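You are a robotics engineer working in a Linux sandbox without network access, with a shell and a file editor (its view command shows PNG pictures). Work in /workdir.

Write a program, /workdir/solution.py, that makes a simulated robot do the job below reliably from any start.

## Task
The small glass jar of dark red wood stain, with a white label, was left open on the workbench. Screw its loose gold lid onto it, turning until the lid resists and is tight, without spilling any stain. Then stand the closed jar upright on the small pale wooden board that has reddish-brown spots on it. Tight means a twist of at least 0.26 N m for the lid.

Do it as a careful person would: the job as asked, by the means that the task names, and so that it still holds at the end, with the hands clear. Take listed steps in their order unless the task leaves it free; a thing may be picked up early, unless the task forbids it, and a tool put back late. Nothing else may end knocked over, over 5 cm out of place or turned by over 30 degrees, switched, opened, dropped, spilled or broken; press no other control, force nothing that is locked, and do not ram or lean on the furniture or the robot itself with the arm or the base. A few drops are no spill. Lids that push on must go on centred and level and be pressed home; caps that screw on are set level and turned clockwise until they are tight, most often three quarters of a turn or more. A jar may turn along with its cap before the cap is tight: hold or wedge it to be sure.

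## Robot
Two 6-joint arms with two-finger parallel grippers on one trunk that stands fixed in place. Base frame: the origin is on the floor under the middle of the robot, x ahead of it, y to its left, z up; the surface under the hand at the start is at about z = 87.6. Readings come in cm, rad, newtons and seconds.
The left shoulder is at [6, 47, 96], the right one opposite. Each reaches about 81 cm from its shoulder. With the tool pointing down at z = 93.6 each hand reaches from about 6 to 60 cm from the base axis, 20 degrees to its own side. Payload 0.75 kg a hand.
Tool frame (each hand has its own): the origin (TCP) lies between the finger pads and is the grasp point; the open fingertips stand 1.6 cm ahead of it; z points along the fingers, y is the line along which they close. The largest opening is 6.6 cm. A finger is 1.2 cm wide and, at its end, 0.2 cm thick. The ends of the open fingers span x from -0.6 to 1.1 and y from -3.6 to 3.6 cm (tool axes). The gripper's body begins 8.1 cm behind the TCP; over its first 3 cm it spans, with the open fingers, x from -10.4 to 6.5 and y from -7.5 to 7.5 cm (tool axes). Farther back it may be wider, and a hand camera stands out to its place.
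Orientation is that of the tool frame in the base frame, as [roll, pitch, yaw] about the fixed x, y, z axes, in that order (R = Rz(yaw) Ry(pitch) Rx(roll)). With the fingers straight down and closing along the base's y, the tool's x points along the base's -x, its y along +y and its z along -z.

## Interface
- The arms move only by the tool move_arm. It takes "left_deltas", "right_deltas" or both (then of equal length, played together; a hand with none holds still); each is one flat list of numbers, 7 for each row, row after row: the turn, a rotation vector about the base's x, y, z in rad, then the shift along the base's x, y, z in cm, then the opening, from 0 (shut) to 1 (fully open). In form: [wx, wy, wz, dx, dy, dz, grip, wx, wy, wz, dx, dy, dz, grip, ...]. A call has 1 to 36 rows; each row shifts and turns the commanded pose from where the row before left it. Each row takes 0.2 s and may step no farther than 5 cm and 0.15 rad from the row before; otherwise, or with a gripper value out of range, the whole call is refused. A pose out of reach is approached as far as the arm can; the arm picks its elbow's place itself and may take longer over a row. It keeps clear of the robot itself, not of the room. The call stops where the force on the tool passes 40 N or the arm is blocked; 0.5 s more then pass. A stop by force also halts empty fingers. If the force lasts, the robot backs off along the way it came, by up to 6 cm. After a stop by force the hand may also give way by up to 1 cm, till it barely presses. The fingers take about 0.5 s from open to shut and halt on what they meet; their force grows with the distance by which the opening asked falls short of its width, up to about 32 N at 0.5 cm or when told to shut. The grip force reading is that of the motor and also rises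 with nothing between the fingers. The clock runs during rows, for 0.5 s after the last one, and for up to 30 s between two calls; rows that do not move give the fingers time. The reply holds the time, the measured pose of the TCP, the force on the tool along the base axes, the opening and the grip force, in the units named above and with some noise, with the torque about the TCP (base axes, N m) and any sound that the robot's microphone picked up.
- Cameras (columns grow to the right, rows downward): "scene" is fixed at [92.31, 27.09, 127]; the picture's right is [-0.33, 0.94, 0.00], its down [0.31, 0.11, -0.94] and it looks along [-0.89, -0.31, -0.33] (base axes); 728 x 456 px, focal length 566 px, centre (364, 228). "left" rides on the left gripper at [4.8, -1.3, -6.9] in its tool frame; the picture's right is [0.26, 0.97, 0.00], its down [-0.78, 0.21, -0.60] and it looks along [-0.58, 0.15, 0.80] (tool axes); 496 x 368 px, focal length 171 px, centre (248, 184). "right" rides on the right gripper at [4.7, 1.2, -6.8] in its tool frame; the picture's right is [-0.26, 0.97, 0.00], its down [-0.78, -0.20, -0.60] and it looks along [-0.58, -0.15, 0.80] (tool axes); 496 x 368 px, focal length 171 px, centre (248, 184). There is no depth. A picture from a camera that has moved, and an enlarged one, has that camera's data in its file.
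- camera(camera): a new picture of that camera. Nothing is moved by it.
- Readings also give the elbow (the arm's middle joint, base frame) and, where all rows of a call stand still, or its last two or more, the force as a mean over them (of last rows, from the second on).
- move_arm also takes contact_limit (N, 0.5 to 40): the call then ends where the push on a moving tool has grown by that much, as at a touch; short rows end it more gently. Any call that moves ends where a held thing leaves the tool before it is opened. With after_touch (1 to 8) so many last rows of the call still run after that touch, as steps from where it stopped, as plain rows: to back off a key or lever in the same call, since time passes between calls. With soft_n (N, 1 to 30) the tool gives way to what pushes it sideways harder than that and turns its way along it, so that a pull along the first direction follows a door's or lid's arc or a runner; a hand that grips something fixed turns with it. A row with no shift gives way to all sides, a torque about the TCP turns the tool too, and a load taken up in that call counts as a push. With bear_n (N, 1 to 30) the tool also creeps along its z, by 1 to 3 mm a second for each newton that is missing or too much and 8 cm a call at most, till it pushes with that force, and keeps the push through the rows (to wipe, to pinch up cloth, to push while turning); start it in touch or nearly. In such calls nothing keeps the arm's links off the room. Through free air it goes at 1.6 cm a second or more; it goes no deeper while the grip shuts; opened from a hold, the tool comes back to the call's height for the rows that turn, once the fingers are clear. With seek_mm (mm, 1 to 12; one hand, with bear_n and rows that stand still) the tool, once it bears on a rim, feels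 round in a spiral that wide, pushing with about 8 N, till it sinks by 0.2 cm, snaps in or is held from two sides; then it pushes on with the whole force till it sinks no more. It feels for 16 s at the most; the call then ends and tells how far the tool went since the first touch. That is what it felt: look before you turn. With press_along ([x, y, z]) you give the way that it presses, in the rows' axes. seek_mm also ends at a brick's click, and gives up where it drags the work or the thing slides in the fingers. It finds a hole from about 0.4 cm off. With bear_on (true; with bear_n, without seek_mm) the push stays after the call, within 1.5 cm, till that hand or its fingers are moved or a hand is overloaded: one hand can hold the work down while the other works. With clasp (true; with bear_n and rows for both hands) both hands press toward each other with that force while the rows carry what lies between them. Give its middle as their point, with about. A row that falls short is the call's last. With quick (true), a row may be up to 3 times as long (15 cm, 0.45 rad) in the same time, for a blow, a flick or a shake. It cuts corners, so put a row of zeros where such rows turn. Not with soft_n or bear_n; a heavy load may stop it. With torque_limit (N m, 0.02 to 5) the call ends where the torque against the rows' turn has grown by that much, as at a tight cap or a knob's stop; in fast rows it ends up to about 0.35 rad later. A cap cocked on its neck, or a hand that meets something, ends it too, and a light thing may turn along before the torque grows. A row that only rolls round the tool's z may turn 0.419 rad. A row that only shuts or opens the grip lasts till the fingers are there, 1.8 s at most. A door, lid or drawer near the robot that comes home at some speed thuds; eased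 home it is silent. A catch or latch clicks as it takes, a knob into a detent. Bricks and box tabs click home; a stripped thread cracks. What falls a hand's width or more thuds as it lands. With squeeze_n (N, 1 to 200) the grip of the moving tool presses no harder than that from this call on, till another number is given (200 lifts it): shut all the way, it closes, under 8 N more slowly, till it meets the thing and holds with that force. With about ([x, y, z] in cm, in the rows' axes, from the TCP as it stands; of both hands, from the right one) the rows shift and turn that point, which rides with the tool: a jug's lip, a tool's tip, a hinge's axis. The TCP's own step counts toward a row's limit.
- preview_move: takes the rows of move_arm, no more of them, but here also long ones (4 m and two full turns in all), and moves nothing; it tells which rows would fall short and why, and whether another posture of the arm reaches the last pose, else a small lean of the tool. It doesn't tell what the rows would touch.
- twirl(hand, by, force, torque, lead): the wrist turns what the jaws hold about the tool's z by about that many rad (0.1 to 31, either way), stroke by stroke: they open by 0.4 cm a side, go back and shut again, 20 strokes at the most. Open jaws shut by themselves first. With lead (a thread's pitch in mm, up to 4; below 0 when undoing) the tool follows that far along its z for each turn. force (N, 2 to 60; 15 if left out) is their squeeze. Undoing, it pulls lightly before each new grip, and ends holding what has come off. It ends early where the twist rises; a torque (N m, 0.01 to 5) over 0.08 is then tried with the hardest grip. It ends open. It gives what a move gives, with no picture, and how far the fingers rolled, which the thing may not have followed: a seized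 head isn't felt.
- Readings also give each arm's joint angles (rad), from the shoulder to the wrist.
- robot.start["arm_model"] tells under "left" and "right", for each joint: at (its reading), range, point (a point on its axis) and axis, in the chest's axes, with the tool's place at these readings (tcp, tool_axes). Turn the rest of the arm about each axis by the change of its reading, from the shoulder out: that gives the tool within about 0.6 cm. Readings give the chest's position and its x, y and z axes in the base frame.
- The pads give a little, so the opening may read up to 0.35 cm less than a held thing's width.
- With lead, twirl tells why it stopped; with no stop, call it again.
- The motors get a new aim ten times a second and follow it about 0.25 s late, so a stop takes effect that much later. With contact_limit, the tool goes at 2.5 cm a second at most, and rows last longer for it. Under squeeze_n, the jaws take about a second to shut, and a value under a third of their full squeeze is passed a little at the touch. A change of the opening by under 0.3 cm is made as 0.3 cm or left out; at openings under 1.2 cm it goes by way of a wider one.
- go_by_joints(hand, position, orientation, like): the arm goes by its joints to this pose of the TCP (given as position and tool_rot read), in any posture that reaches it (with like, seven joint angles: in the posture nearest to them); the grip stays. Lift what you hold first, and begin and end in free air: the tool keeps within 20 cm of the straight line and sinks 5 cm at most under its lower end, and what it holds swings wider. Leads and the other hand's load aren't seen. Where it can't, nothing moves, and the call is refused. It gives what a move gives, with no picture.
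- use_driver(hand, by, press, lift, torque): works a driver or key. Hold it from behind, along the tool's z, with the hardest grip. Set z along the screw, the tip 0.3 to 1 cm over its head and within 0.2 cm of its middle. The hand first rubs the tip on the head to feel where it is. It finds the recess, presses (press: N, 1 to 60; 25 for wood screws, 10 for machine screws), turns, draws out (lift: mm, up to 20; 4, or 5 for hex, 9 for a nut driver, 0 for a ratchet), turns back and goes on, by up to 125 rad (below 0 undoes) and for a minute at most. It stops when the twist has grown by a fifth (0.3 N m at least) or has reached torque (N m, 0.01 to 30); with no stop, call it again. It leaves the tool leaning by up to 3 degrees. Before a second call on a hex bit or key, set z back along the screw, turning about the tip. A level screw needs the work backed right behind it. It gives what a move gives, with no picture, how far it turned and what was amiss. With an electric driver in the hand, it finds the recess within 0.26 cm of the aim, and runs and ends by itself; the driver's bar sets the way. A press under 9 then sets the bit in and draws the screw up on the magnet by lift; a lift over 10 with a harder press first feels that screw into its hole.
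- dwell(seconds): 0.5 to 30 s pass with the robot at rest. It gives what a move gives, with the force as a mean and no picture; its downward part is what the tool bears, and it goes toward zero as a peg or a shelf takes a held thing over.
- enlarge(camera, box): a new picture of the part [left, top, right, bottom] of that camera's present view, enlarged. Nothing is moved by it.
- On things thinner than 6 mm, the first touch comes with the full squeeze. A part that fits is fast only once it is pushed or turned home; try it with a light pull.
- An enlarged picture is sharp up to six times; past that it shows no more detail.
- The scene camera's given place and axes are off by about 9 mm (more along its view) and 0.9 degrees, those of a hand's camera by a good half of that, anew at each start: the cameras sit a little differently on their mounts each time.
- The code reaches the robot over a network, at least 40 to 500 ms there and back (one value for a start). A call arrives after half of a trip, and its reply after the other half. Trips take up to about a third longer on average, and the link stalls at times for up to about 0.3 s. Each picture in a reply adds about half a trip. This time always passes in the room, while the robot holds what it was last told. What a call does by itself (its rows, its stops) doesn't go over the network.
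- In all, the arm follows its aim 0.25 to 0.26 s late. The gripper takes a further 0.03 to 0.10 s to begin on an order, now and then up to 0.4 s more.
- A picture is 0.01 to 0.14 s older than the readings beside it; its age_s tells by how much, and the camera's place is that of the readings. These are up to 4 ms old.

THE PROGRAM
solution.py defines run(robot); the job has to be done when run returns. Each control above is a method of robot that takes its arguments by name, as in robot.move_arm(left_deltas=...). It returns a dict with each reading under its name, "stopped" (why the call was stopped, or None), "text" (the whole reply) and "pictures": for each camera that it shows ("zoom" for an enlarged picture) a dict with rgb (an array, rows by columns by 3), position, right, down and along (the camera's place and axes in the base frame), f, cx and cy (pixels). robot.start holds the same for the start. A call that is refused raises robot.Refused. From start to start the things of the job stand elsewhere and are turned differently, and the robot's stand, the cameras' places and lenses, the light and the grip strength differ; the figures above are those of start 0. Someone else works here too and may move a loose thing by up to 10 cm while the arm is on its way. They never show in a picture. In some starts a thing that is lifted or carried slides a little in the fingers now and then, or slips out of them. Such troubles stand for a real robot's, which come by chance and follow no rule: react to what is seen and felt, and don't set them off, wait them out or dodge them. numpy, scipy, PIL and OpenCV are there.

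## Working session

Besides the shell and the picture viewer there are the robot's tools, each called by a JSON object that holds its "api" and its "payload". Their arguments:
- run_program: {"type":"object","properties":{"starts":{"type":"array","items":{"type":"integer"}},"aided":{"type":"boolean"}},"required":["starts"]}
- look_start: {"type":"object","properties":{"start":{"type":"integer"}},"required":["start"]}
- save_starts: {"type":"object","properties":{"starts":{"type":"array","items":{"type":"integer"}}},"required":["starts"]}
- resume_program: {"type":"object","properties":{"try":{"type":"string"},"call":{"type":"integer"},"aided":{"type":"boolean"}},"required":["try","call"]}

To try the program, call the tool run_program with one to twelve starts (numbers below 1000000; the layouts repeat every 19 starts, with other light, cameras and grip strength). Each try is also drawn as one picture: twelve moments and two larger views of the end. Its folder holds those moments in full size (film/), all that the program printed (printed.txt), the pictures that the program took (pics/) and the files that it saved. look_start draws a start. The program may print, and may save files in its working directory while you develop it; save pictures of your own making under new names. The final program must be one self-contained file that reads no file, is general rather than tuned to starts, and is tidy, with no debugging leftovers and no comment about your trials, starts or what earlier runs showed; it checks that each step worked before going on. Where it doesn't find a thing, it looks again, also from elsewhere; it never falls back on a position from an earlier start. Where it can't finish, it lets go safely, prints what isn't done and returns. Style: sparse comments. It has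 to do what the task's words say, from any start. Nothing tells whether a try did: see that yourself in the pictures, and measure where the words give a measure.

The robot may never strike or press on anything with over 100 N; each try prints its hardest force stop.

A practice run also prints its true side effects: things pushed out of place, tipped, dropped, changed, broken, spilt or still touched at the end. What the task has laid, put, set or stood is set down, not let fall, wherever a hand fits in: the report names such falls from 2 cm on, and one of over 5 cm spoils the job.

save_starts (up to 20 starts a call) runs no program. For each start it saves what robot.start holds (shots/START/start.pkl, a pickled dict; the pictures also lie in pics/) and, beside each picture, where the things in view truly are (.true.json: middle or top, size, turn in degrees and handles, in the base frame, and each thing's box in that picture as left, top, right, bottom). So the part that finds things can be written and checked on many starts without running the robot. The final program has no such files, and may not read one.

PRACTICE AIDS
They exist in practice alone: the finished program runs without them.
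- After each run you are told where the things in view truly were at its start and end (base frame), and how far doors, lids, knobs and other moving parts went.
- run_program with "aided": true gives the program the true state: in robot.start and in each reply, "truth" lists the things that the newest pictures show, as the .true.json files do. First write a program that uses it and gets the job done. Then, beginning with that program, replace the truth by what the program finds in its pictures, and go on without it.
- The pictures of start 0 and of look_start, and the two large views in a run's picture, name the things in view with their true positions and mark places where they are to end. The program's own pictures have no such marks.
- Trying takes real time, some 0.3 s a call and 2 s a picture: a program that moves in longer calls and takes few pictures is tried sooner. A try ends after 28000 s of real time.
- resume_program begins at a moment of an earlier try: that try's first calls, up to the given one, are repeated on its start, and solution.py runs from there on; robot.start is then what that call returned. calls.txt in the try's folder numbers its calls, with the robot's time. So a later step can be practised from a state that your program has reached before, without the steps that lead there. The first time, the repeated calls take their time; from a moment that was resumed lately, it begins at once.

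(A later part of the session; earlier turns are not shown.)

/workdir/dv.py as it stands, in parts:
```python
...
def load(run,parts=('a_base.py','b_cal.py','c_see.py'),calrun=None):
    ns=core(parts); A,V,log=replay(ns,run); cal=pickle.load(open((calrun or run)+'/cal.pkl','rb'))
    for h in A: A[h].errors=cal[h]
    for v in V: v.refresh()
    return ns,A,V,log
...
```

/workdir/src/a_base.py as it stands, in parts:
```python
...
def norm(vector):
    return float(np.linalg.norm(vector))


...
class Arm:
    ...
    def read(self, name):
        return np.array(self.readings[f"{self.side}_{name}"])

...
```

{"api": "run_program", "payload": {"starts": [7,8,9,10,11,12,13,14,15,16,17,18], "aided": true}}

```text
start 7: the program ran to its end; ended at 274 s after 137 calls; force stops 0; side effects: none; picture: runs/013_start7/film.png
truly, at the start (base frame, cm): stain jar middle [39.9, -1.1, 92.0], turned -29.0 degrees; maple blank middle [42.3, 22.2, 88.6], turned -125.0 degrees; lid middle [34.0, -20.0, 88.3], turned -90.0 degrees; felt rubbing block middle [52.0, -26.0, 89.1], turned -10.0 degrees; guitar neck middle [58.0, 14.3, 89.1], turned 90.0 degrees
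truly, at the end (base frame, cm): stain jar middle [42.3, 22.0, 94.0], turned -15.0 degrees; maple blank middle [42.3, 22.2, 88.6], turned -124.0 degrees; lid middle [42.3, 22.0, 98.0], turned 135.0 degrees; sixth tuning key middle [52.7, 34.8, 88.6], turned to -0.0 degrees (shut 0.0, open 360.0); fifth tuning key middle [52.7, 38.4, 88.6], turned to -0.0 degrees (shut 0.0, open 360.0); guitar neck middle [58.0, 14.3, 89.1], turned 90.0 degrees; felt rubbing block middle [52.0, -26.0, 89.1], turned -10.0 degrees; fourth tuning key middle [52.7, 42.0, 88.6], turned to -0.0 degrees (shut 0.0, open 360.0); first tuning key middle [63.3, 34.8, 88.6], turned to 0.0 degrees (shut 0.0, open 360.0); control plate middle [66.0, 30.0, 87.7], turned -86.0 degrees; second tuning key middle [63.3, 38.4, 88.6], turned to 0.0 degrees (shut 0.0, open 360.0); jack soldering jig middle [70.0, 18.0, 89.1], turned -80.0 degrees; third tuning key middle [63.3, 42.0, 88.6], turned to 0.0 degrees (shut 0.0, open 360.0); tremolo block middle [72.0, 32.0, 89.4], turned -86.0 degrees; solder spool middle [70.4, 7.2, 89.0], turned -130.0 degrees; spliced lead middle [67.0, -23.9, 87.8], turned -10.0 degrees
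truly, parts that move: capo jaw turns from 10 (shut) to -8 (open) degrees: -0 at the start, -0 to -0 on the way, -0 at the end; sixth tuning key turns from 0 (shut) to 360 (open) degrees: -0 at the start, -0 to -0 on the way, -0 at the end; fifth tuning key turns from 0 (shut) to 360 (open) degrees: -0 at the start, -0 to -0 on the way, -0 at the end; fourth tuning key turns from 0 (shut) to 360 (open) degrees: -0 at the start, -0 to -0 on the way, -0 at the end; first tuning key turns from 0 (shut) to 360 (open) degrees: 0 at the start, 0 to 0 on the way, 0 at the end; second tuning key turns from 0 (shut) to 360 (open) degrees: 0 at the start, 0 to 0 on the way, 0 at the end; third tuning key turns from 0 (shut) to 360 (open) degrees: 0 at the start, 0 to 0 on the way, 0 at the end; heat dial turns from -120 (shut) to 120 (open) degrees: -120 at the start, -120 to -120 on the way, -120 at the end

start 8: the program ran to its end; ended at 204 s after 131 calls; force stops 0; side effects: none; picture: runs/013_start8/film.png
truly, at the start (base frame, cm): stain jar middle [41.6, -1.4, 92.0], turned 8.0 degrees; maple blank middle [43.1, 19.4, 88.6], turned 110.0 degrees; lid middle [34.0, -15.0, 88.3], turned -90.0 degrees; guitar neck middle [58.0, 19.3, 89.1], turned 90.0 degrees; felt rubbing block middle [52.0, -21.0, 89.1], turned -10.0 degrees
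truly, at the end (base frame, cm): stain jar middle [43.0, 18.8, 94.0], turned 24.0 degrees; maple blank middle [43.1, 19.4, 88.6], turned 110.0 degrees; lid middle [43.0, 18.8, 98.0], turned 135.0 degrees; guitar neck middle [58.0, 19.3, 89.1], turned 90.0 degrees; felt rubbing block middle [52.0, -21.0, 89.1], turned -10.0 degrees; sixth tuning key middle [52.7, 39.8, 88.6], turned to -0.0 degrees (shut 0.0, open 360.0); jack soldering jig middle [70.0, 23.0, 89.1], turned -80.0 degrees; control plate middle [66.0, 35.0, 87.7], turned -86.0 degrees; solder spool middle [70.4, 12.2, 89.0], turned -130.0 degrees; first tuning key middle [63.3, 39.8, 88.6], turned to 0.0 degrees (shut 0.0, open 360.0); spliced lead middle [67.0, -18.9, 87.8], turned -10.0 degrees; tremolo block middle [72.0, 37.0, 89.4], turned -86.0 degrees; truss rod wrench middle [61.3, -39.6, 88.5], turned 177.0 degrees; soldering iron middle [80.5, 3.0, 91.8], turned 0.0 degrees; stirring stick middle [79.5, 21.9, 88.0], turned -98.0 degrees; vape pen middle [66.2, -42.0, 93.1], turned -85.0 degrees
truly, parts that move: capo jaw turns from 10 (shut) to -8 (open) degrees: -0 at the start, -0 to -0 on the way, -0 at the end; sixth tuning key turns from 0 (shut) to 360 (open) degrees: -0 at the start, -0 to -0 on the way, -0 at the end; first tuning key turns from 0 (shut) to 360 (open) degrees: 0 at the start, 0 to 0 on the way, 0 at the end; heat dial turns from -120 (shut) to 120 (open) degrees: -120 at the start, -120 to -120 on the way, -120 at the end; soldering station switch turns from -14 (shut) to 14 (open) degrees: -14 at the start, -14 to -14 on the way, -14 at the end; fifth tuning key turns from 0 (shut) to 360 (open) degrees: -0 at the start, -0 to -0 on the way, -0 at the end; fourth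 tuning key turns from 0 (shut) to 360 (open) degrees: -0 at the start, -0 to -0 on the way, -0 at the end; second tuning key turns from 0 (shut) to 360 (open) degrees: 0 at the start, 0 to 0 on the way, 0 at the end

start 9: the program ran to its end; ended at 228 s after 138 calls; force stops 0; side effects: none; picture: runs/013_start9/film.png
truly, at the start (base frame, cm): stain jar middle [47.3, 1.0, 92.0], turned -160.0 degrees; maple blank middle [38.3, 14.2, 88.6], turned -80.0 degrees; lid middle [44.0, -15.0, 88.3], turned -90.0 degrees; felt rubbing block middle [62.0, -21.0, 89.1], turned -10.0 degrees
truly, at the end (base frame, cm): stain jar middle [38.2, 14.3, 94.0], turned -152.0 degrees; maple blank middle [38.3, 14.2, 88.6], turned -80.0 degrees; lid middle [38.2, 14.3, 98.0], turned 85.0 degrees; felt rubbing block middle [62.0, -21.0, 89.1], turned -10.0 degrees; guitar neck middle [68.0, 19.3, 89.1], turned 90.0 degrees; sixth tuning key middle [62.7, 39.8, 88.6], turned to -0.0 degrees (shut 0.0, open 360.0); fifth tuning key middle [62.7, 43.4, 88.6], turned to -0.0 degrees (shut 0.0, open 360.0)
truly, parts that move: sixth tuning key turns from 0 (shut) to 360 (open) degrees: -0 at the start, -0 to -0 on the way, -0 at the end; fifth tuning key turns from 0 (shut) to 360 (open) degrees: -0 at the start, -0 to -0 on the way, -0 at the end; fourth tuning key turns from 0 (shut) to 360 (open) degrees: -0 at the start, -0 to -0 on the way, -0 at the end; capo jaw turns from 10 (shut) to -8 (open) degrees: -0 at the start, -0 to -0 on the way, -0 at the end; first tuning key turns from 0 (shut) to 360 (open) degrees: 0 at the start, 0 to 0 on the way, 0 at the end

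start 10: the program ran to its end; ended at 220 s after 138 calls; force stops 0; side effects: none; picture: runs/013_start10/film.png
truly, at the start (base frame, cm): stain jar middle [40.2, -5.4, 92.0], turned -33.0 degrees; maple blank middle [40.9, 12.1, 88.6], turned 160.0 degrees; lid middle [34.0, -15.0, 88.3], turned -90.0 degrees; felt rubbing block middle [52.0, -21.0, 89.1], turned -10.0 degrees; guitar neck middle [58.0, 19.3, 89.1], turned 90.0 degrees; truss rod wrench middle [61.3, -39.6, 88.5], turned 177.0 degrees; spliced lead middle [67.0, -18.9, 87.8], turned -10.0 degrees
truly, at the end (base frame, cm): stain jar middle [41.1, 12.0, 94.0], turned -29.0 degrees; maple blank middle [40.9, 12.1, 88.6], turned 160.0 degrees; lid middle [41.1, 12.0, 98.0], turned 108.0 degrees; guitar neck middle [58.0, 19.3, 89.1], turned 90.0 degrees; felt rubbing block middle [52.0, -21.0, 89.1], turned -10.0 degrees; solder spool middle [70.4, 12.2, 89.0], turned -130.0 degrees; jack soldering jig middle [70.0, 23.0, 89.1], turned -80.0 degrees; spliced lead middle [67.0, -18.9, 87.8], turned -10.0 degrees; truss rod wrench middle [61.3, -39.6, 88.5], turned 177.0 degrees; control plate middle [66.0, 35.0, 87.7], turned -86.0 degrees; soldering iron middle [80.5, 3.0, 91.8], turned 0.0 degrees; vape pen middle [66.1, -42.0, 93.1], turned -85.0 degrees; iron lead middle [72.8, -11.0, 88.3]; capo jaw middle [62.5, -43.7, 88.5], turned to -0.0 degrees (shut 10.0, open -8.0); capo middle [62.4, -44.3, 88.5], turned -90.0 degrees; tremolo block middle [72.0, 37.0, 89.4], turned -86.0 degrees
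truly, parts that move: capo jaw turns from 10 (shut) to -8 (open) degrees: -0 at the start, -0 to -0 on the way, -0 at the end; sixth tuning key turns from 0 (shut) to 360 (open) degrees: -0 at the start, -0 to -0 on the way, -0 at the end; first tuning key turns from 0 (shut) to 360 (open) degrees: 0 at the start, 0 to 0 on the way, 0 at the end; fifth tuning key turns from 0 (shut) to 360 (open) degrees: -0 at the start, -0 to -0 on the way, -0 at the end; heat dial turns from -120 (shut) to 120 (open) degrees: -120 at the start, -120 to -120 on the way, -120 at the end; fourth tuning key turns from 0 (shut) to 360 (open) degrees: -0 at the start, -0 to -0 on the way, -0 at the end; second tuning key turns from 0 (shut) to 360 (open) degrees: 0 at the start, 0 to 0 on the way, 0 at the end

start 11: the program ran to its end; ended at 195 s after 117 calls; force stops 0; side effects: none; picture: runs/013_start11/film.png
truly, at the start (base frame, cm): stain jar middle [25.4, -10.8, 92.0], turned -61.0 degrees; maple blank middle [43.2, 6.3, 88.6], turned 111.0 degrees; lid middle [34.0, -15.0, 88.3], turned -90.0 degrees; fourth tuning key middle [52.7, 47.0, 88.6], turned to -0.0 degrees (shut 0.0, open 360.0); fifth tuning key middle [52.7, 43.4, 88.6], turned to -0.0 degrees (shut 0.0, open 360.0); sixth tuning key middle [52.7, 39.8, 88.6], turned to -0.0 degrees (shut 0.0, open 360.0); oiling tin middle [54.0, 60.0, 88.2], turned -90.0 degrees; felt rubbing block middle [52.0, -21.0, 89.1], turned -10.0 degrees; third tuning key middle [63.3, 47.0, 88.6], turned to 0.0 degrees (shut 0.0, open 360.0); second tuning key middle [63.3, 43.4, 88.6], turned to 0.0 degrees (shut 0.0, open 360.0); first tuning key middle [63.3, 39.8, 88.6], turned to 0.0 degrees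 (shut 0.0, open 360.0); control plate middle [66.0, 35.0, 87.7], turned -86.0 degrees; pickup cover middle [71.0, 47.0, 88.5], turned -86.0 degrees; tremolo block middle [72.0, 37.0, 89.4], turned -86.0 degrees; fretting test block middle [68.0, 65.0, 88.8], turned -90.0 degrees; guitar neck middle [58.0, 19.3, 89.1], turned 90.0 degrees
truly, at the end (base frame, cm): stain jar middle [43.0, 6.4, 94.0], turned -36.0 degrees; maple blank middle [43.2, 6.3, 88.6], turned 111.0 degrees; lid middle [43.0, 6.4, 98.0], turned 63.0 degrees; guitar neck middle [58.0, 19.3, 89.1], turned 90.0 degrees; felt rubbing block middle [52.0, -21.0, 89.1], turned -10.0 degrees; solder spool middle [70.4, 12.2, 89.0], turned -130.0 degrees; jack soldering jig middle [70.0, 23.0, 89.1], turned -80.0 degrees; spliced lead middle [67.0, -18.9, 87.8], turned -10.0 degrees; truss rod wrench middle [61.3, -39.6, 88.5], turned 177.0 degrees; iron lead middle [72.8, -11.0, 88.3]; control plate middle [66.0, 35.0, 87.7], turned -86.0 degrees; iron stand middle [79.0, 3.0, 90.0], turned -90.0 degrees; vape pen middle [66.2, -42.0, 93.1], turned -85.0 degrees; capo middle [62.4, -44.3, 88.5], turned -90.0 degrees
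truly, parts that move: fourth tuning key turns from 0 (shut) to 360 (open) degrees: -0 at the start, -0 to -0 on the way, -0 at the end; fifth tuning key turns from 0 (shut) to 360 (open) degrees: -0 at the start, -0 to -0 on the way, -0 at the end; sixth tuning key turns from 0 (shut) to 360 (open) degrees: -0 at the start, -0 to -0 on the way, -0 at the end; third tuning key turns from 0 (shut) to 360 (open) degrees: 0 at the start, 0 to 0 on the way, 0 at the end; second tuning key turns from 0 (shut) to 360 (open) degrees: 0 at the start, 0 to 0 on the way, 0 at the end; first tuning key turns from 0 (shut) to 360 (open) degrees: 0 at the start, 0 to 0 on the way, 0 at the end; capo jaw turns from 10 (shut) to -8 (open) degrees: -0 at the start, -0 to -0 on the way, -0 at the end

start 12: the program ran to its end; ended at 205 s after 123 calls; force stops 0; side effects: none; picture: runs/013_start12/film.png
truly, at the start (base frame, cm): stain jar middle [26.5, 1.4, 92.0], turned 155.0 degrees; maple blank middle [37.3, 26.4, 88.6], turned -10.0 degrees; lid middle [34.0, -15.0, 88.3], turned -90.0 degrees; guitar neck middle [58.0, 19.3, 89.1], turned 90.0 degrees; felt rubbing block middle [52.0, -21.0, 89.1], turned -10.0 degrees
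truly, at the end (base frame, cm): stain jar middle [37.2, 26.0, 94.0], turned -174.0 degrees; maple blank middle [37.3, 26.4, 88.6], turned -10.0 degrees; lid middle [37.2, 26.0, 98.0], turned 113.0 degrees; felt rubbing block middle [52.0, -21.0, 89.1], turned -10.0 degrees; sixth tuning key middle [52.7, 39.8, 88.6], turned to -0.0 degrees (shut 0.0, open 360.0); guitar neck middle [58.0, 19.3, 89.1], turned 90.0 degrees; fifth tuning key middle [52.7, 43.4, 88.6], turned to -0.0 degrees (shut 0.0, open 360.0); fourth tuning key middle [52.7, 47.0, 88.6], turned to -0.0 degrees (shut 0.0, open 360.0); first tuning key middle [63.3, 39.8, 88.6], turned to 0.0 degrees (shut 0.0, open 360.0); control plate middle [66.0, 35.0, 87.7], turned -86.0 degrees; second tuning key middle [63.3, 43.4, 88.6], turned to 0.0 degrees (shut 0.0, open 360.0); spliced lead middle [67.0, -18.9, 87.8], turned -10.0 degrees; jack soldering jig middle [70.0, 23.0, 89.1], turned -80.0 degrees; third tuning key middle [63.3, 47.0, 88.6], turned to 0.0 degrees (shut 0.0, open 360.0); tremolo block middle [72.0, 37.0, 89.4], turned -86.0 degrees; solder spool middle [70.4, 12.2, 89.0], turned -130.0 degrees
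truly, parts that move: first tuning key turns from 0 (shut) to 360 (open) degrees: 0 at the start, 0 to 0 on the way, 0 at the end; capo jaw turns from 10 (shut) to -8 (open) degrees: -0 at the start, -0 to -0 on the way, -0 at the end; sixth tuning key turns from 0 (shut) to 360 (open) degrees: -0 at the start, -0 to -0 on the way, -0 at the end; fifth tuning key turns from 0 (shut) to 360 (open) degrees: -0 at the start, -0 to -0 on the way, -0 at the end; fourth tuning key turns from 0 (shut) to 360 (open) degrees: -0 at the start, -0 to -0 on the way, -0 at the end; second tuning key turns from 0 (shut) to 360 (open) degrees: 0 at the start, 0 to 0 on the way, 0 at the end; third tuning key turns from 0 (shut) to 360 (open) degrees: 0 at the start, 0 to 0 on the way, 0 at the end

start 13: the program ran to its end; ended at 233 s after 131 calls; force stops 0; side effects: none; picture: runs/013_start13/film.png
truly, at the start (base frame, cm): stain jar middle [46.3, 2.3, 92.0], turned 7.0 degrees; maple blank middle [44.7, 31.5, 88.6], turned -32.0 degrees; lid middle [39.0, -10.0, 88.3], turned -90.0 degrees; felt rubbing block middle [57.0, -16.0, 89.1], turned -10.0 degrees; guitar neck middle [63.0, 24.3, 89.1], turned 90.0 degrees
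truly, at the end (base frame, cm): stain jar middle [45.1, 31.3, 94.0], turned 23.0 degrees; maple blank middle [44.7, 31.5, 88.6], turned -32.0 degrees; lid middle [45.1, 31.3, 98.0], turned 94.0 degrees; sixth tuning key middle [57.7, 44.8, 88.6], turned to -0.0 degrees (shut 0.0, open 360.0); guitar neck middle [63.0, 24.3, 89.1], turned 90.0 degrees; fifth tuning key middle [57.7, 48.4, 88.6], turned to -0.0 degrees (shut 0.0, open 360.0); felt rubbing block middle [57.0, -16.0, 89.1], turned -10.0 degrees; fourth tuning key middle [57.7, 52.0, 88.6], turned to -0.0 degrees (shut 0.0, open 360.0); first tuning key middle [68.3, 44.8, 88.6], turned to 0.0 degrees (shut 0.0, open 360.0); control plate middle [71.0, 40.0, 87.7], turned -86.0 degrees; second tuning key middle [68.3, 48.4, 88.6], turned to 0.0 degrees (shut 0.0, open 360.0); jack soldering jig middle [75.0, 28.0, 89.1], turned -80.0 degrees; third tuning key middle [68.3, 52.0, 88.6], turned to 0.0 degrees (shut 0.0, open 360.0); tremolo block middle [77.0, 42.0, 89.4], turned -86.0 degrees; solder spool middle [75.4, 17.2, 89.0], turned -130.0 degrees; truss rod wrench middle [66.3, -34.6, 88.5], turned 177.0 degrees
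truly, parts that move: sixth tuning key turns from 0 (shut) to 360 (open) degrees: -0 at the start, -0 to -0 on the way, -0 at the end; fifth tuning key turns from 0 (shut) to 360 (open) degrees: -0 at the start, -0 to -0 on the way, -0 at the end; fourth tuning key turns from 0 (shut) to 360 (open) degrees: -0 at the start, -0 to -0 on the way, -0 at the end; capo jaw turns from 10 (shut) to -8 (open) degrees: -0 at the start, -0 to -0 on the way, -0 at the end; heat dial turns from -120 (shut) to 120 (open) degrees: -120 at the start, -120 to -120 on the way, -120 at the end; soldering station switch turns from -14 (shut) to 14 (open) degrees: -14 at the start, -14 to -14 on the way, -14 at the end; first tuning key turns from 0 (shut) to 360 (open) degrees: 0 at the start, 0 to 0 on the way, 0 at the end; second tuning key turns from 0 (shut) to 360 (open) degrees: 0 at the start, 0 to 0 on the way, 0 at the end

start 14: the program ran to its end; ended at 248 s after 160 calls; force stops 0; side effects: none; picture: runs/013_start14/film.png
truly, at the start (base frame, cm): stain jar middle [48.9, -3.7, 92.0], turned -115.0 degrees; maple blank middle [35.8, 19.1, 88.6], turned -174.0 degrees; lid middle [39.0, -20.0, 88.3], turned -90.0 degrees; felt rubbing block middle [57.0, -26.0, 89.1], turned -10.0 degrees; guitar neck middle [63.0, 14.3, 89.1], turned 90.0 degrees
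truly, at the end (base frame, cm): stain jar middle [35.9, 19.2, 94.0], turned -116.0 degrees; maple blank middle [35.8, 19.1, 88.6], turned -174.0 degrees; lid middle [35.9, 19.2, 98.0], turned 129.0 degrees; felt rubbing block middle [57.0, -26.0, 89.1], turned -10.0 degrees; sixth tuning key middle [57.7, 34.8, 88.6], turned to -0.0 degrees (shut 0.0, open 360.0); guitar neck middle [63.0, 14.3, 89.1], turned 90.0 degrees; fifth tuning key middle [57.7, 38.4, 88.6], turned to -0.0 degrees (shut 0.0, open 360.0); fourth tuning key middle [57.7, 42.0, 88.6], turned to -0.0 degrees (shut 0.0, open 360.0); control plate middle [71.0, 30.0, 87.7], turned -86.0 degrees; spliced lead middle [72.0, -23.9, 87.8], turned -10.0 degrees
truly, parts that move: sixth tuning key turns from 0 (shut) to 360 (open) degrees: -0 at the start, -0 to -0 on the way, -0 at the end; fourth tuning key turns from 0 (shut) to 360 (open) degrees: -0 at the start, -0 to -0 on the way, -0 at the end; fifth tuning key turns from 0 (shut) to 360 (open) degrees: -0 at the start, -0 to -0 on the way, -0 at the end; heat dial turns from -120 (shut) to 120 (open) degrees: -120 at the start, -120 to -120 on the way, -120 at the end; soldering station switch turns from -14 (shut) to 14 (open) degrees: -14 at the start, -14 to -14 on the way, -14 at the end; glue pot switch turns from -14 (shut) to 14 (open) degrees: -14 at the start, -14 to -14 on the way, -14 at the end; capo jaw turns from 10 (shut) to -8 (open) degrees: -0 at the start, -0 to -0 on the way, -0 at the end; first tuning key turns from 0 (shut) to 360 (open) degrees: 0 at the start, 0 to 0 on the way, 0 at the end

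start 15: the program ran to its end; ended at 264 s after 132 calls; force stops 0; side effects: none; picture: runs/013_start15/film.png
truly, at the start (base frame, cm): stain jar middle [33.1, -2.4, 92.0], turned -15.0 degrees; maple blank middle [48.5, 22.0, 88.6], turned -92.0 degrees; lid middle [39.0, -20.0, 88.3], turned -90.0 degrees; felt rubbing block middle [57.0, -26.0, 89.1], turned -10.0 degrees; guitar neck middle [63.0, 14.3, 89.1], turned 90.0 degrees
truly, at the end (base frame, cm): stain jar middle [48.3, 21.8, 94.0], turned 15.0 degrees; maple blank middle [48.5, 22.0, 88.6], turned -92.0 degrees; lid middle [48.3, 21.8, 98.0], turned 101.0 degrees; sixth tuning key middle [57.7, 34.8, 88.6], turned to -0.0 degrees (shut 0.0, open 360.0); guitar neck middle [63.0, 14.3, 89.1], turned 90.0 degrees; fifth tuning key middle [57.7, 38.4, 88.6], turned to -0.0 degrees (shut 0.0, open 360.0); fourth tuning key middle [57.7, 42.0, 88.6], turned to -0.0 degrees (shut 0.0, open 360.0); first tuning key middle [68.3, 34.8, 88.6], turned to 0.0 degrees (shut 0.0, open 360.0); felt rubbing block middle [57.0, -26.0, 89.1], turned -10.0 degrees; control plate middle [71.0, 30.0, 87.7], turned -86.0 degrees; second tuning key middle [68.3, 38.4, 88.6], turned to 0.0 degrees (shut 0.0, open 360.0); jack soldering jig middle [75.0, 18.0, 89.1], turned -80.0 degrees; third tuning key middle [68.3, 42.0, 88.6], turned to 0.0 degrees (shut 0.0, open 360.0); tremolo block middle [77.0, 32.0, 89.4], turned -86.0 degrees; solder spool middle [75.4, 7.2, 89.0], turned -130.0 degrees; oiling tin middle [59.0, 55.0, 88.2], turned -90.0 degrees
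truly, parts that move: first tuning key turns from 0 (shut) to 360 (open) degrees: 0 at the start, 0 to 0 on the way, 0 at the end; second tuning key turns from 0 (shut) to 360 (open) degrees: 0 at the start, 0 to 0 on the way, 0 at the end; sixth tuning key turns from 0 (shut) to 360 (open) degrees: -0 at the start, -0 to -0 on the way, -0 at the end; fifth tuning key turns from 0 (shut) to 360 (open) degrees: -0 at the start, -0 to -0 on the way, -0 at the end; fourth tuning key turns from 0 (shut) to 360 (open) degrees: -0 at the start, -0 to -0 on the way, -0 at the end; capo jaw turns from 10 (shut) to -8 (open) degrees: -0 at the start, -0 to -0 on the way, -0 at the end; third tuning key turns from 0 (shut) to 360 (open) degrees: 0 at the start, 0 to 0 on the way, 0 at the end

start 16: the program ran to its end; ended at 208 s after 123 calls; force stops 0; side effects: none; picture: runs/013_start16/film.png
truly, at the start (base frame, cm): stain jar middle [40.1, -2.4, 92.0], turned 41.0 degrees; maple blank middle [42.7, 22.5, 88.6], turned 122.0 degrees; lid middle [34.0, -15.0, 88.3], turned -90.0 degrees; felt rubbing block middle [52.0, -21.0, 89.1], turned -10.0 degrees; guitar neck middle [58.0, 19.3, 89.1], turned 90.0 degrees
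truly, at the end (base frame, cm): stain jar middle [43.0, 22.5, 94.0], turned 71.0 degrees; maple blank middle [42.7, 22.5, 88.6], turned 122.0 degrees; lid middle [43.0, 22.5, 98.0], turned 145.0 degrees; guitar neck middle [58.0, 19.3, 89.1], turned 90.0 degrees; felt rubbing block middle [52.0, -21.0, 89.1], turned -10.0 degrees; sixth tuning key middle [52.7, 39.8, 88.6], turned to -0.0 degrees (shut 0.0, open 360.0); fifth tuning key middle [52.7, 43.4, 88.6], turned to -0.0 degrees (shut 0.0, open 360.0); fourth tuning key middle [52.7, 47.0, 88.6], turned to -0.0 degrees (shut 0.0, open 360.0); first tuning key middle [63.3, 39.8, 88.6], turned to 0.0 degrees (shut 0.0, open 360.0); control plate middle [66.0, 35.0, 87.7], turned -86.0 degrees; jack soldering jig middle [70.0, 23.0, 89.1], turned -80.0 degrees; second tuning key middle [63.3, 43.4, 88.6], turned to 0.0 degrees (shut 0.0, open 360.0); solder spool middle [70.4, 12.2, 89.0], turned -130.0 degrees; third tuning key middle [63.3, 47.0, 88.6], turned to 0.0 degrees (shut 0.0, open 360.0); spliced lead middle [67.0, -18.9, 87.8], turned -10.0 degrees; tremolo block middle [72.0, 37.0, 89.4], turned -86.0 degrees
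truly, parts that move: sixth tuning key turns from 0 (shut) to 360 (open) degrees: -0 at the start, -0 to -0 on the way, -0 at the end; fifth tuning key turns from 0 (shut) to 360 (open) degrees: -0 at the start, -0 to -0 on the way, -0 at the end; fourth tuning key turns from 0 (shut) to 360 (open) degrees: -0 at the start, -0 to -0 on the way, -0 at the end; first tuning key turns from 0 (shut) to 360 (open) degrees: 0 at the start, 0 to 0 on the way, 0 at the end; second tuning key turns from 0 (shut) to 360 (open) degrees: 0 at the start, 0 to 0 on the way, 0 at the end; third tuning key turns from 0 (shut) to 360 (open) degrees: 0 at the start, 0 to 0 on the way, 0 at the end; heat dial turns from -120 (shut) to 120 (open) degrees: -120 at the start, -120 to -120 on the way, -120 at the end; capo jaw turns from 10 (shut) to -8 (open) degrees: -0 at the start, -0 to -0 on the way, -0 at the end

start 17: the program ran to its end; ended at 294 s after 159 calls; force stops 0; side effects: none; picture: runs/013_start17/film.png
truly, at the start (base frame, cm): stain jar middle [34.8, -6.7, 92.0], turned 56.0 degrees; maple blank middle [32.2, 10.7, 88.6], turned 49.0 degrees; lid middle [39.0, -15.0, 88.3], turned -90.0 degrees; felt rubbing block middle [57.0, -21.0, 89.1], turned -10.0 degrees; guitar neck middle [63.0, 19.3, 89.1], turned 90.0 degrees
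truly, at the end (base frame, cm): stain jar middle [32.4, 10.5, 94.0], turned 54.0 degrees; maple blank middle [32.3, 10.9, 88.6], turned 51.0 degrees; lid middle [32.4, 10.5, 98.0], turned 27.0 degrees; felt rubbing block middle [57.0, -21.0, 89.1], turned -10.0 degrees; guitar neck middle [63.0, 19.3, 89.1], turned 90.0 degrees; sixth tuning key middle [57.7, 39.8, 88.6], turned to -0.0 degrees (shut 0.0, open 360.0); spliced lead middle [72.0, -18.9, 87.8], turned -10.0 degrees; truss rod wrench middle [66.3, -39.6, 88.5], turned 177.0 degrees
truly, parts that move: capo jaw turns from 10 (shut) to -8 (open) degrees: -0 at the start, -0 to -0 on the way, -0 at the end; sixth tuning key turns from 0 (shut) to 360 (open) degrees: -0 at the start, -0 to -0 on the way, -0 at the end; fifth tuning key turns from 0 (shut) to 360 (open) degrees: -0 at the start, -0 to -0 on the way, -0 at the end; first tuning key turns from 0 (shut) to 360 (open) degrees: 0 at the start, 0 to 0 on the way, 0 at the end; second tuning key turns from 0 (shut) to 360 (open) degrees: 0 at the start, 0 to 0 on the way, 0 at the end; fourth tuning key turns from 0 (shut) to 360 (open) degrees: -0 at the start, -0 to -0 on the way, -0 at the end

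start 18: the program ran to its end; ended at 215 s after 146 calls; force stops 0; side effects: none; picture: runs/013_start18/film.png
truly, at the start (base frame, cm): stain jar middle [43.2, 9.0, 92.0], turned 134.0 degrees; maple blank middle [35.5, 20.5, 88.6], turned 93.0 degrees; lid middle [34.0, -10.0, 88.3], turned -90.0 degrees; felt rubbing block middle [52.0, -16.0, 89.1], turned -10.0 degrees; guitar neck middle [58.0, 24.3, 89.1], turned 90.0 degrees
truly, at the end (base frame, cm): stain jar middle [35.6, 20.4, 94.0], turned 134.0 degrees; maple blank middle [35.5, 20.5, 88.6], turned 93.0 degrees; lid middle [35.6, 20.4, 98.0], turned 88.0 degrees; felt rubbing block middle [52.0, -16.0, 89.1], turned -10.0 degrees; guitar neck middle [58.0, 24.3, 89.1], turned 90.0 degrees; sixth tuning key middle [52.7, 44.8, 88.6], turned to -0.0 degrees (shut 0.0, open 360.0); fifth tuning key middle [52.7, 48.4, 88.6], turned to -0.0 degrees (shut 0.0, open 360.0); spliced lead middle [67.0, -13.9, 87.8], turned -10.0 degrees; fourth tuning key middle [52.7, 52.0, 88.6], turned to -0.0 degrees (shut 0.0, open 360.0); jack soldering jig middle [70.0, 28.0, 89.1], turned -80.0 degrees; solder spool middle [70.4, 17.2, 89.0], turned -130.0 degrees; vape pen middle [66.2, -37.0, 93.1], turned -85.0 degrees; capo middle [62.4, -39.3, 88.5], turned -90.0 degrees; control plate middle [66.0, 40.0, 87.7], turned -86.0 degrees; iron lead middle [72.8, -6.0, 88.3]
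truly, parts that move: capo jaw turns from 10 (shut) to -8 (open) degrees: -0 at the start, -0 to -0 on the way, -0 at the end; heat dial turns from -120 (shut) to 120 (open) degrees: -120 at the start, -120 to -120 on the way, -120 at the end; glue pot switch turns from -14 (shut) to 14 (open) degrees: -14 at the start, -14 to -14 on the way, -14 at the end; sixth tuning key turns from 0 (shut) to 360 (open) degrees: -0 at the start, -0 to -0 on the way, -0 at the end; fifth tuning key turns from 0 (shut) to 360 (open) degrees: -0 at the start, -0 to -0 on the way, -0 at the end; fourth tuning key turns from 0 (shut) to 360 (open) degrees: -0 at the start, -0 to -0 on the way, -0 at the end; first tuning key turns from 0 (shut) to 360 (open) degrees: 0 at the start, 0 to 0 on the way, 0 at the end; second tuning key turns from 0 (shut) to 360 (open) degrees: 0 at the start, 0 to 0 on the way, 0 at the end
```

```bash
cd /workdir; cat > summ.py <<'E'
import sys,glob,re,os
for d in sorted(glob.glob('runs/%s_start*'%sys.argv[1]),key=lambda s:int(s.split('start')[1])):
    L=open(d+'/out.txt').read().splitlines() if os.path.exists(d+'/out.txt') else []
    W=[l.split(None,2) for l in L]
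    g=lambda k:[(w[0],w[2][len(k):].strip()) for w in W if w[2].startswith(k)]
    num=lambda s:[float(x) for x in re.findall(r'-?\d+\.?\d*',s)]
    print(d[5:],'| seat',[num(s)[:3] for _,s in g('seated')],'sought',len(g('sought')),'| strokes',[round(num(s)[0]) for _,s in g('stroke')],'fin',len(g('finish')),[num(s)[:2] for _,s in g('finish')][-1:],'| final',[s for _,s in g('final')],open(d+'/printed.txt').read().strip())
    for i,s in g('again')+g('lid lost')+[x for x in g('stopped') if 'torque' not in x[1]]: print('      ',i,s[:90])
    for k in('measure_jar','measure_lid','spot_'):
        for i,s in g(k):
            sc=float(re.findall(r' (-?\d\.\d\d|-inf)(?: <|\s*$)',s)[0])
            if sc<.5: print('      low',i,k,s[:100])
E
python3 summ.py 012; python3 summ.py 013
```

```text
012_start0 | seat [[0.07, -0.01, -0.02]] sought 0 | strokes [90, 90, 73] fin 4 [[258.96, 0.49]] | final ['[0.41 0.01] -3.38'] 
       42 the jar slipped in the hand
       135 the jar slipped in the hand
       129 left stopped in row 3 (left hand): the held thing left the tool; the commanded pose is now
012_start2 | seat [[-0.02, 0.02, 0.05]] sought 0 | strokes [89, 89, 76] fin 4 [[259.84, 0.49]] | final ['[0.15 0.09] -3.41'] 
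012_start3 | seat [[0.13, 0.0, -0.02]] sought 0 | strokes [89, 89, 75] fin 5 [[261.5, 0.51]] | final ['[0.23 0.04] -3.32'] 
012_start4 | seat [[0.02, -0.01, -0.07]] sought 0 | strokes [89, 89, 75] fin 6 [[262.1, 0.49]] | final ['[ 0.09 -0.02] -3.41'] 
       118 the jar slipped in the hand
012_start5 | seat [[-0.01, -0.0, 0.12]] sought 0 | strokes [89, 90, 89, 7] fin 3 [[279.28, 0.48]] | final ['[-0.   -0.26] -3.43'] 
012_start6 | seat [[0.11, -0.03, 0.23]] sought 0 | strokes [89, 89, 84] fin 5 [[269.65, 0.51]] | final ['[0.23 0.1 ] -3.25'] 
013_start7 | seat [[0.01, 0.03, 0.4]] sought 1 | strokes [90, 89, 74] fin 5 [[260.91, 0.51]] | final ['[-0.   -0.18] -3.35'] 
013_start8 | seat [[0.01, -0.02, 0.01]] sought 0 | strokes [90, 90, 75] fin 4 [[260.92, 0.51]] | final ['[-0.   -0.27] -3.25'] 
013_start9 | seat [[0.05, -0.0, 0.89]] sought 1 | strokes [90, 90, 74] fin 6 [[263.65, 0.51]] | final ['[-0.02  0.17] -3.33'] 
       70 right stopped in row 3 (right hand): it sank and bears again, or is held from two sides; t
      low 131 spot_ board [38.4 13.6] 10 0.37
013_start10 | seat [[-0.05, -0.0, -0.01]] sought 0 | strokes [90, 89, 75] fin 12 [[276.07, 0.52]] | final ['[ 0.11 -0.09] -3.37'] 
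013_start11 | seat [[0.03, -0.01, -0.06]] sought 0 | strokes [90, 89, 73] fin 6 [[261.95, 0.56]] | final ['[-0.22  0.12] -3.31'] 
013_start12 | seat [[-0.04, -0.02, -0.06]] sought 0 | strokes [89, 89, 77] fin 4 [[260.75, 0.52]] | final ['[-0.02 -0.18] -3.49'] 
013_start13 | seat [[0.0, -0.04, 0.01]] sought 0 | strokes [89, 90, 77] fin 7 [[267.95, 0.5]] | final ['[0.26 0.09] -3.34'] 
      low 23 spot_ jar [46.4  2.6] 0.42
013_start14 | seat [[0.05, 0.05, 0.05]] sought 0 | strokes [90, 89, 75] fin 5 [[261.8, 0.51]] | final ['[0.1 0.1] -3.39'] 
       46 the jar slipped in the hand
      low 48 measure_jar left [43.68 -5.24 96.4 ] 0.32 <jar [44.0, -6.7, 92.0] tilt 0 yaw -123.0>
      low 137 spot_ board [33.8 17.2] 95 0.47
      low 153 spot_ board [33.8 17.2] 95 0.35
013_start15 | seat [[0.04, 0.04, 0.25]] sought 0 | strokes [90, 89, 89, 11] fin 4 [[285.4, 0.51]] | final ['[-0.1  -0.04] -3.46'] 
013_start16 | seat [[0.02, 0.07, -0.02]] sought 0 | strokes [89, 89, 78] fin 4 [[261.91, 0.5]] | final ['[0.25 0.26] -3.40'] 
013_start17 | seat [[0.05, 0.06, 0.18]] sought 0 | strokes [89, 90, 89, 46] fin 4 [[320.12, 0.48]] | final ['[-0.07 -0.39] -3.16'] 
       124 the jar slipped in the hand
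       119 left stopped in row 6 (left hand): the held thing left the tool; the commanded pose is now
      low 128 measure_jar left [34.09  2.88 96.75] 0.12 <jar [33.5, 0.1, 92.0] tilt 0 yaw 52.0>
      low 152 spot_ board [32.6 10.8] 140 0.47
013_start18 | seat [[0.04, -0.04, 0.01]] sought 0 | strokes [89, 89, 77] fin 4 [[261.24, 0.49]] | final ['[ 0.09 -0.01] -3.48'] 
       112 the jar slipped in the hand
       106 left stopped in row 6 (left hand): the held thing left the tool; the commanded pose is now
      low 23 spot_ jar [43.4  9. ] 0.45
```

```bash
cd /workdir; f(){ echo == $1; awk -v a=$2 -v b=$3 '$1>=a && $1<=b' runs/013_start$1/out.txt | grep -v "   go" | cut -c1-165; }; f 10 65 125; f 13 88 110; f 9 62 74;  f 7 62 78
```

```text
== 10
65 t108 lid in hand [0.15 0.01 0.14] 0.81 <lid [32.1, -5.2, 99.8] tilt 1 yaw -1.0>
66 t110 descent [0.04 0.07 2.64] [-0.04 -0.04]
67 t112 descent [ 0.05 -0.02  1.65] [-0.01 -0.21]
68 t113 descent [0.06 0.03 1.26] [ 0.05 -0.2 ]
70 t115 seated [-0.05 -0.   -0.01] [0.07 0.36] <lid [31.9, -5.3, 96.3] tilt 1 yaw -1.0> <jar [31.9, -5.3, 92.0] tilt 1 yaw -40.0>
72 t120 stroke 89.52 0.09 [31.92 -4.98 97.06] [-0.15  0.37] <lid [32.0, -5.3, 96.2] tilt 1 yaw -91.0> <jar [31.9, -5.3, 92.0] tilt 1 yaw -40.0>
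80 t131 regrip [ 0.05 -0.    0.01] 9.36 0.93 <lid [32.0, -5.3, 96.2] tilt 0 yaw -91.0> <jar [31.9, -5.3, 92.0] tilt 0 yaw -40.0>
84 t140 stroke 89.37 0.07 [31.9  -4.94 96.87] [-0.45 -0.19] <lid [31.9, -5.3, 96.1] tilt 0 yaw 180.0> <jar [31.9, -5.3, 92.0] tilt 0 yaw -41.0>
90 t149 regrip [ 0.02 -0.02 -0.  ] 9.25 0.92 <lid [32.0, -5.4, 96.1] tilt 0 yaw 180.0> <jar [32.0, -5.4, 92.0] tilt 0 yaw -41.0>
93 t157 stopped right stopped in row 15 (right hand): the torque grew by the amount asked; the commanded pose is now the measured on
94 t157 stroke 74.90 -0.24 [31.85 -4.92 96.91] [-0.53 -0.06] <lid [31.9, -5.4, 96.0] tilt 0 yaw 105.0> <jar [31.9, -5.4, 92.0] tilt 0 yaw -41.0>
101 t166 regrip [-0.01 -0.05  0.01] 9.18 0.91 <lid [31.9, -5.4, 96.0] tilt 0 yaw 105.0> <jar [31.9, -5.4, 92.0] tilt 0 yaw -41.0>
104 t170 finish 254.12 0.33 -0.09 4.96
105 t171 finish 256.36 0.37 -0.23 4.96
106 t172 finish 258.24 0.37 -0.26 4.96
107 t173 finish 260.24 0.46 -0.28 4.96
108 t174 finish 262.27 0.42 -0.28 4.96
109 t176 finish 264.62 0.29 -0.17 4.93
110 t177 finish 266.59 0.28 -0.19 4.90
111 t178 finish 268.05 0.36 -0.20 4.90
112 t179 finish 270.17 0.38 -0.21 4.90
113 t180 finish 272.38 0.35 -0.20 4.90
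114 t181 finish 274.24 0.40 -0.23 4.90
115 t182 finish 276.07 0.52 -0.31 4.90
121 t190 spot_board [41.  12.6] 70 0.86
123 t196 carry [31.87 -4.89] 1.30 5.76 <jar [32.1, -5.5, 93.3] tilt 0 yaw -48.0>
125 t199 carry [35.15  1.39] 1.30 5.76 <jar [35.2, 0.8, 93.7] tilt 1 yaw -42.0>
== 13
88 t165 stroke 76.86 -0.34 [31.18 -4.03 97.09] [ 0.22 -0.27] <lid [30.8, -4.3, 96.0] tilt 0 yaw 65.0> <jar [30.8, -4.4, 92.0] tilt 0 yaw -13.0>
93 t172 regrip [-0.1  -0.01  0.05] 9.21 0.93 <lid [30.8, -4.3, 96.0] tilt 0 yaw 65.0> <jar [30.8, -4.3, 92.0] tilt 0 yaw -13.0>
96 t177 finish 256.26 0.31 -0.18 4.86
97 t178 finish 258.12 0.32 -0.27 4.86
98 t180 finish 260.11 0.35 -0.32 4.86
99 t181 finish 262.28 0.34 -0.19 4.86
100 t182 finish 264.28 0.38 -0.36 4.86
101 t183 finish 265.82 0.43 -0.25 4.86
102 t184 finish 267.95 0.50 -0.35 4.86
108 t193 spot_board [45.4 31.6] 60 0.82
110 t200 carry [31.25 -3.99] 1.30 5.76 <jar [30.8, -4.1, 93.1] tilt 1 yaw -18.0>
== 9
62 t108 measure_jar right [36.62 -7.71 96.52] 0.73 <jar [36.4, -7.2, 92.0] tilt 0 yaw -172.0>
64 t111 lid in hand [0.14 0.01 0.36] 0.88 <lid [36.5, -7.1, 99.0] tilt 2 yaw -33.0>
65 t112 descent [0.03 0.12 2.47] [ 0.12 -0.07]
66 t114 descent [0.02 0.08 1.58] [ 0.06 -0.08]
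67 t115 descent [0.02 0.04 1.43] [-0.29 -0.06]
69 t118 seated [ 0.05 -0.    0.89] [0.69 0.96] <lid [36.5, -7.2, 97.1] tilt 1 yaw -33.0> <jar [36.4, -7.2, 92.0] tilt 0 yaw -172.0>
70 t123 stopped right stopped in row 3 (right hand): it sank and bears again, or is held from two sides; the commanded pose is now t
71 t123 sought [-0.1   0.04  0.03] [1.52 0.89] <lid [36.4, -7.2, 96.3] tilt 0 yaw -33.0> <jar [36.4, -7.2, 92.0] tilt 0 yaw -172.0>
73 t128 stroke 89.90 0.07 [36.57 -7.77 97.39] [ 1.56 -0.95] <lid [36.4, -7.2, 96.2] tilt 1 yaw -123.0> <jar [36.4, -7.2, 92.0] tilt 1 yaw -172.0>
== 7
62 t124 descent [-0.04  0.12  2.24] [-0.36 -0.7 ]
63 t125 descent [-0.04  0.12  1.47] [-0.05 -0.27]
64 t127 descent [-0.01  0.01  1.32] [-0.17 -0.23]
66 t130 seated [0.01 0.03 0.4 ] [0.79 0.95] <lid [36.0, -7.4, 96.7] tilt 3 yaw 14.0> <jar [36.0, -7.4, 92.0] tilt 1 yaw -36.0>
68 t148 sought [ 0.04  0.22 -0.03] [1.9  1.11] <lid [36.0, -7.2, 96.3] tilt 1 yaw 14.0> <jar [36.0, -7.3, 92.0] tilt 1 yaw -37.0>
70 t155 stroke 89.53 0.16 [35.88 -7.09 97.16] [1.82 0.95] <lid [36.0, -7.1, 96.2] tilt 0 yaw -76.0> <jar [36.0, -7.1, 92.0] tilt 0 yaw -38.0>
78 t168 regrip [-0.3   0.03  0.03] 9.38 0.94 <lid [35.7, -7.4, 96.2] tilt 0 yaw -79.0> <jar [35.7, -7.4, 92.0] tilt 0 yaw -39.0>
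```

```bash
cd /workdir; f(){ echo == $1; awk -v a=$2 -v b=$3 '$1>=a && $1<=b' runs/013_start$1/out.txt | grep -v "   go" | cut -c1-165; }; f 14 30 60; f 14 132 160; f 17 60 159; f 18 98 125
```

```text
== 14
34 t73 clasp 5.93 32.80 <jar [48.9, -3.7, 92.0] tilt 0 yaw -115.0>
39 t78 carry [49.43 -2.56] 1.30 5.91 <jar [48.9, -3.7, 93.2] tilt 0 yaw -115.0>
41 t80 carry [43.42 -5.58] 1.30 4.43 <jar [44.0, -6.7, 92.0] tilt 1 yaw -123.0>
43 t83 lowered [-0.01  0.01  2.98] <jar [44.0, -6.7, 92.0] tilt 1 yaw -123.0>
46 t88 again the jar slipped in the hand
48 t90 measure_jar left [43.68 -5.24 96.4 ] 0.32 <jar [44.0, -6.7, 92.0] tilt 0 yaw -123.0>
50 t90 spot_jar [44.4 -5.6] 0.53
52 t92 measure_jar left [44.63 -5.62 96.4 ] 0.95 <jar [44.0, -6.7, 92.0] tilt 0 yaw -123.0>
55 t95 measure_jar left [44.72 -5.67 96.4 ] 0.57 <jar [44.0, -6.7, 92.0] tilt 0 yaw -123.0>
60 t102 clasp 5.81 33.60 <jar [44.0, -6.7, 92.0] tilt 0 yaw -124.0>
== 14
137 t212 spot_board [33.8 17.2] 95 0.47
139 t219 carry [37.21 -8.57] 1.30 5.76 <jar [36.5, -9.8, 93.3] tilt 1 yaw -135.0>
142 t223 carry [37.02 -3.16] 1.30 5.76 <jar [36.5, -4.1, 93.6] tilt 0 yaw -132.0>
144 t225 carry [36.83  2.25] 1.30 5.76 <jar [36.4, 1.2, 93.8] tilt 0 yaw -129.0>
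146 t227 carry [36.64  7.66] 1.30 5.76 <jar [36.0, 6.6, 93.6] tilt 0 yaw -126.0>
148 t228 carry [36.64  7.66] 3.50 5.78 <jar [36.3, 6.5, 95.3] tilt 2 yaw -126.0>
151 t233 carry [36.2 20.2] 3.50 5.76 <jar [35.8, 19.2, 94.8] tilt 3 yaw -116.0>
153 t233 spot_board [33.8 17.2] 95 0.35
155 t240 lowered [-0.01  0.    0.62] <jar [35.8, 19.2, 94.0] tilt 1 yaw -116.0>
160 t247 measure_jar left [36.3  20.3  98.75] 0.96 <jar [35.9, 19.2, 94.0] tilt 0 yaw -116.0>
160 t247 final [0.1 0.1] -3.39
== 17
65 t133 regrip [ 0.07  0.02 -0.01] 9.34 0.92 <lid [34.9, -6.8, 96.3] tilt 0 yaw -102.0> <jar [34.9, -6.8, 92.0] tilt 0 yaw 55.0>
69 t144 stroke 89.59 0.10 [34.85 -6.94 97.35] [-0.06  0.3 ] <lid [34.8, -7.0, 96.2] tilt 0 yaw 169.0> <jar [34.8, -6.9, 92.0] tilt 0 yaw 55.0>
75 t154 regrip [-0.06 -0.09 -0.  ] 9.25 0.93 <lid [34.8, -6.9, 96.2] tilt 0 yaw 169.0> <jar [34.8, -6.9, 92.0] tilt 0 yaw 55.0>
79 t165 stroke 89.45 0.09 [35.01 -7.09 97.17] [-0.11  0.3 ] <lid [34.9, -6.9, 96.1] tilt 0 yaw 79.0> <jar [34.9, -6.9, 92.0] tilt 0 yaw 55.0>
87 t178 regrip [-0.4  -0.08  0.53] 9.68 0.56 <lid [35.0, -6.8, 96.1] tilt 0 yaw 80.0> <jar [35.0, -6.8, 92.0] tilt 0 yaw 55.0>
90 t185 stopped right stopped in row 10 (right hand): the torque grew by the amount asked; the commanded pose is now the measured on
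91 t185 stroke 46.17 -0.36 [34.87 -6.97 97.3 ] [0.18 0.36] <lid [34.9, -6.9, 96.0] tilt 0 yaw 34.0> <jar [34.9, -6.9, 92.0] tilt 0 yaw 55.0>
99 t197 regrip [ 0.   -0.07 -0.03] 9.12 0.94 <lid [34.9, -6.9, 96.0] tilt 0 yaw 33.0> <jar [34.9, -6.9, 92.0] tilt 0 yaw 55.0>
102 t202 finish 314.71 0.38 -0.36 4.95
103 t204 finish 316.15 0.38 -0.42 4.95
104 t205 finish 318.06 0.43 -0.45 4.95
105 t206 finish 320.12 0.48 -0.49 4.95
111 t215 spot_board [32.4 10.6] 140 0.72
113 t223 carry [34.94 -6.9 ] 1.30 5.95 <jar [34.8, -7.0, 93.2] tilt 1 yaw 55.0>
116 t227 carry [34.22 -1.96] 1.30 5.95 <jar [34.0, -1.9, 93.7] tilt 1 yaw 57.0>
118 t230 carry [34.22 -1.96] 3.50 5.95 <jar [34.1, -1.9, 95.4] tilt 1 yaw 57.0>
119 t233 stopped left stopped in row 6 (left hand): the held thing left the tool; the commanded pose is now the measured one
120 t233 carry [32.4 10.6] 3.50 0.00 <jar [33.5, 0.1, 92.0] tilt 0 yaw 52.0>
121 t233 lowered [-0.01  0.01  5.45] <jar [33.5, 0.1, 92.0] tilt 0 yaw 52.0>
124 t240 again the jar slipped in the hand
128 t245 measure_jar left [34.09  2.88 96.75] 0.12 <jar [33.5, 0.1, 92.0] tilt 0 yaw 52.0>
130 t245 spot_lid [33.4  0. ] 0.52
132 t248 measure_jar left [33.61  0.   96.75] 0.96 <jar [33.5, 0.1, 92.0] tilt 0 yaw 52.0>
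134 t251 measure_jar left [33.56  0.05 96.75] 0.89 <jar [33.5, 0.1, 92.0] tilt 0 yaw 52.0>
139 t260 clasp 5.85 26.20 <jar [33.5, 0.1, 92.0] tilt 0 yaw 52.0>
141 t260 spot_board [32.6 10.8] 140 0.63
144 t268 carry [33.62  0.02] 1.30 5.85 <jar [33.5, 0.0, 93.3] tilt 1 yaw 51.0>
146 t270 carry [33.62  0.02] 3.50 5.85 <jar [33.4, 0.1, 95.5] tilt 0 yaw 51.0>
150 t277 carry [32.6 10.8] 3.50 5.80 <jar [32.3, 10.8, 95.2] tilt 1 yaw 55.0>
152 t277 spot_board [32.6 10.8] 140 0.47
154 t285 lowered [-0.    0.01  0.13] <jar [32.3, 10.6, 94.1] tilt 2 yaw 54.0>
159 t293 measure_jar left [32.53 10.41 98.75] 0.97 <jar [32.4, 10.5, 94.0] tilt 0 yaw 54.0>
159 t293 final [-0.07 -0.39] -3.16
== 18
103 t159 spot_board [35.8 20.4] 5 0.80
105 t165 carry [27.61 -2.44] 1.30 5.97 <jar [27.3, -2.6, 93.6] tilt 0 yaw 113.0>
106 t168 stopped left stopped in row 6 (left hand): the held thing left the tool; the commanded pose is now the measured one
107 t168 carry [29.36  2.44] 1.30 4.88 <jar [28.8, 1.9, 92.2] tilt 5 yaw 114.0>
109 t169 lowered [-0.01  0.01  2.51] <jar [28.7, 1.8, 92.1] tilt 3 yaw 113.0>
112 t174 again the jar slipped in the hand
116 t177 measure_jar left [28.99  1.49 96.75] 0.95 <jar [28.7, 1.5, 92.0] tilt 0 yaw 113.0>
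118 t179 measure_jar left [28.97  1.53 96.75] 0.83 <jar [28.7, 1.5, 92.0] tilt 0 yaw 113.0>
124 t187 clasp 5.94 32.40 <jar [28.7, 1.5, 92.0] tilt 0 yaw 113.0>
```

```bash
cd /workdir; export OMP_NUM_THREADS=1; cat > t_mv.py <<'E'
from dv import *
for run in sorted(glob.glob('runs/01[23]_*')):
    log=pickle.load(open(run+'/log.pkl','rb')); first={}; out={}
    for i,(n,k,r) in enumerate(log[:30]):
        for t in r.get('truth',[]):
            c=np.array(t['centre']); first.setdefault(t['name'],c)
            if np.linalg.norm(c-first[t['name']])>.5: out.setdefault(t['name'],(i,first[t['name']],c))
    if out: print(run,out)
E
python3 t_mv.py
cat > t_b1.py <<'E'
from dv import *
import cv2
ims=[]
for run,idx in(('runs/013_start14',(136,137,152,153)),('runs/013_start9',(130,131)),('runs/013_start17',(151,152))):
    ns,A,V,log=load(run)
    for v in V:
        if v.i in idx: ims.append(cv2.resize(v.rgb.astype(np.uint8),(496,368)))
cv2.imwrite('pics/b1.png',np.vstack([np.hstack(ims[i:i+4]) for i in range(0,len(ims),4)])[...,::-1])
E
python3 t_b1.py
```

```text
(no output)
```

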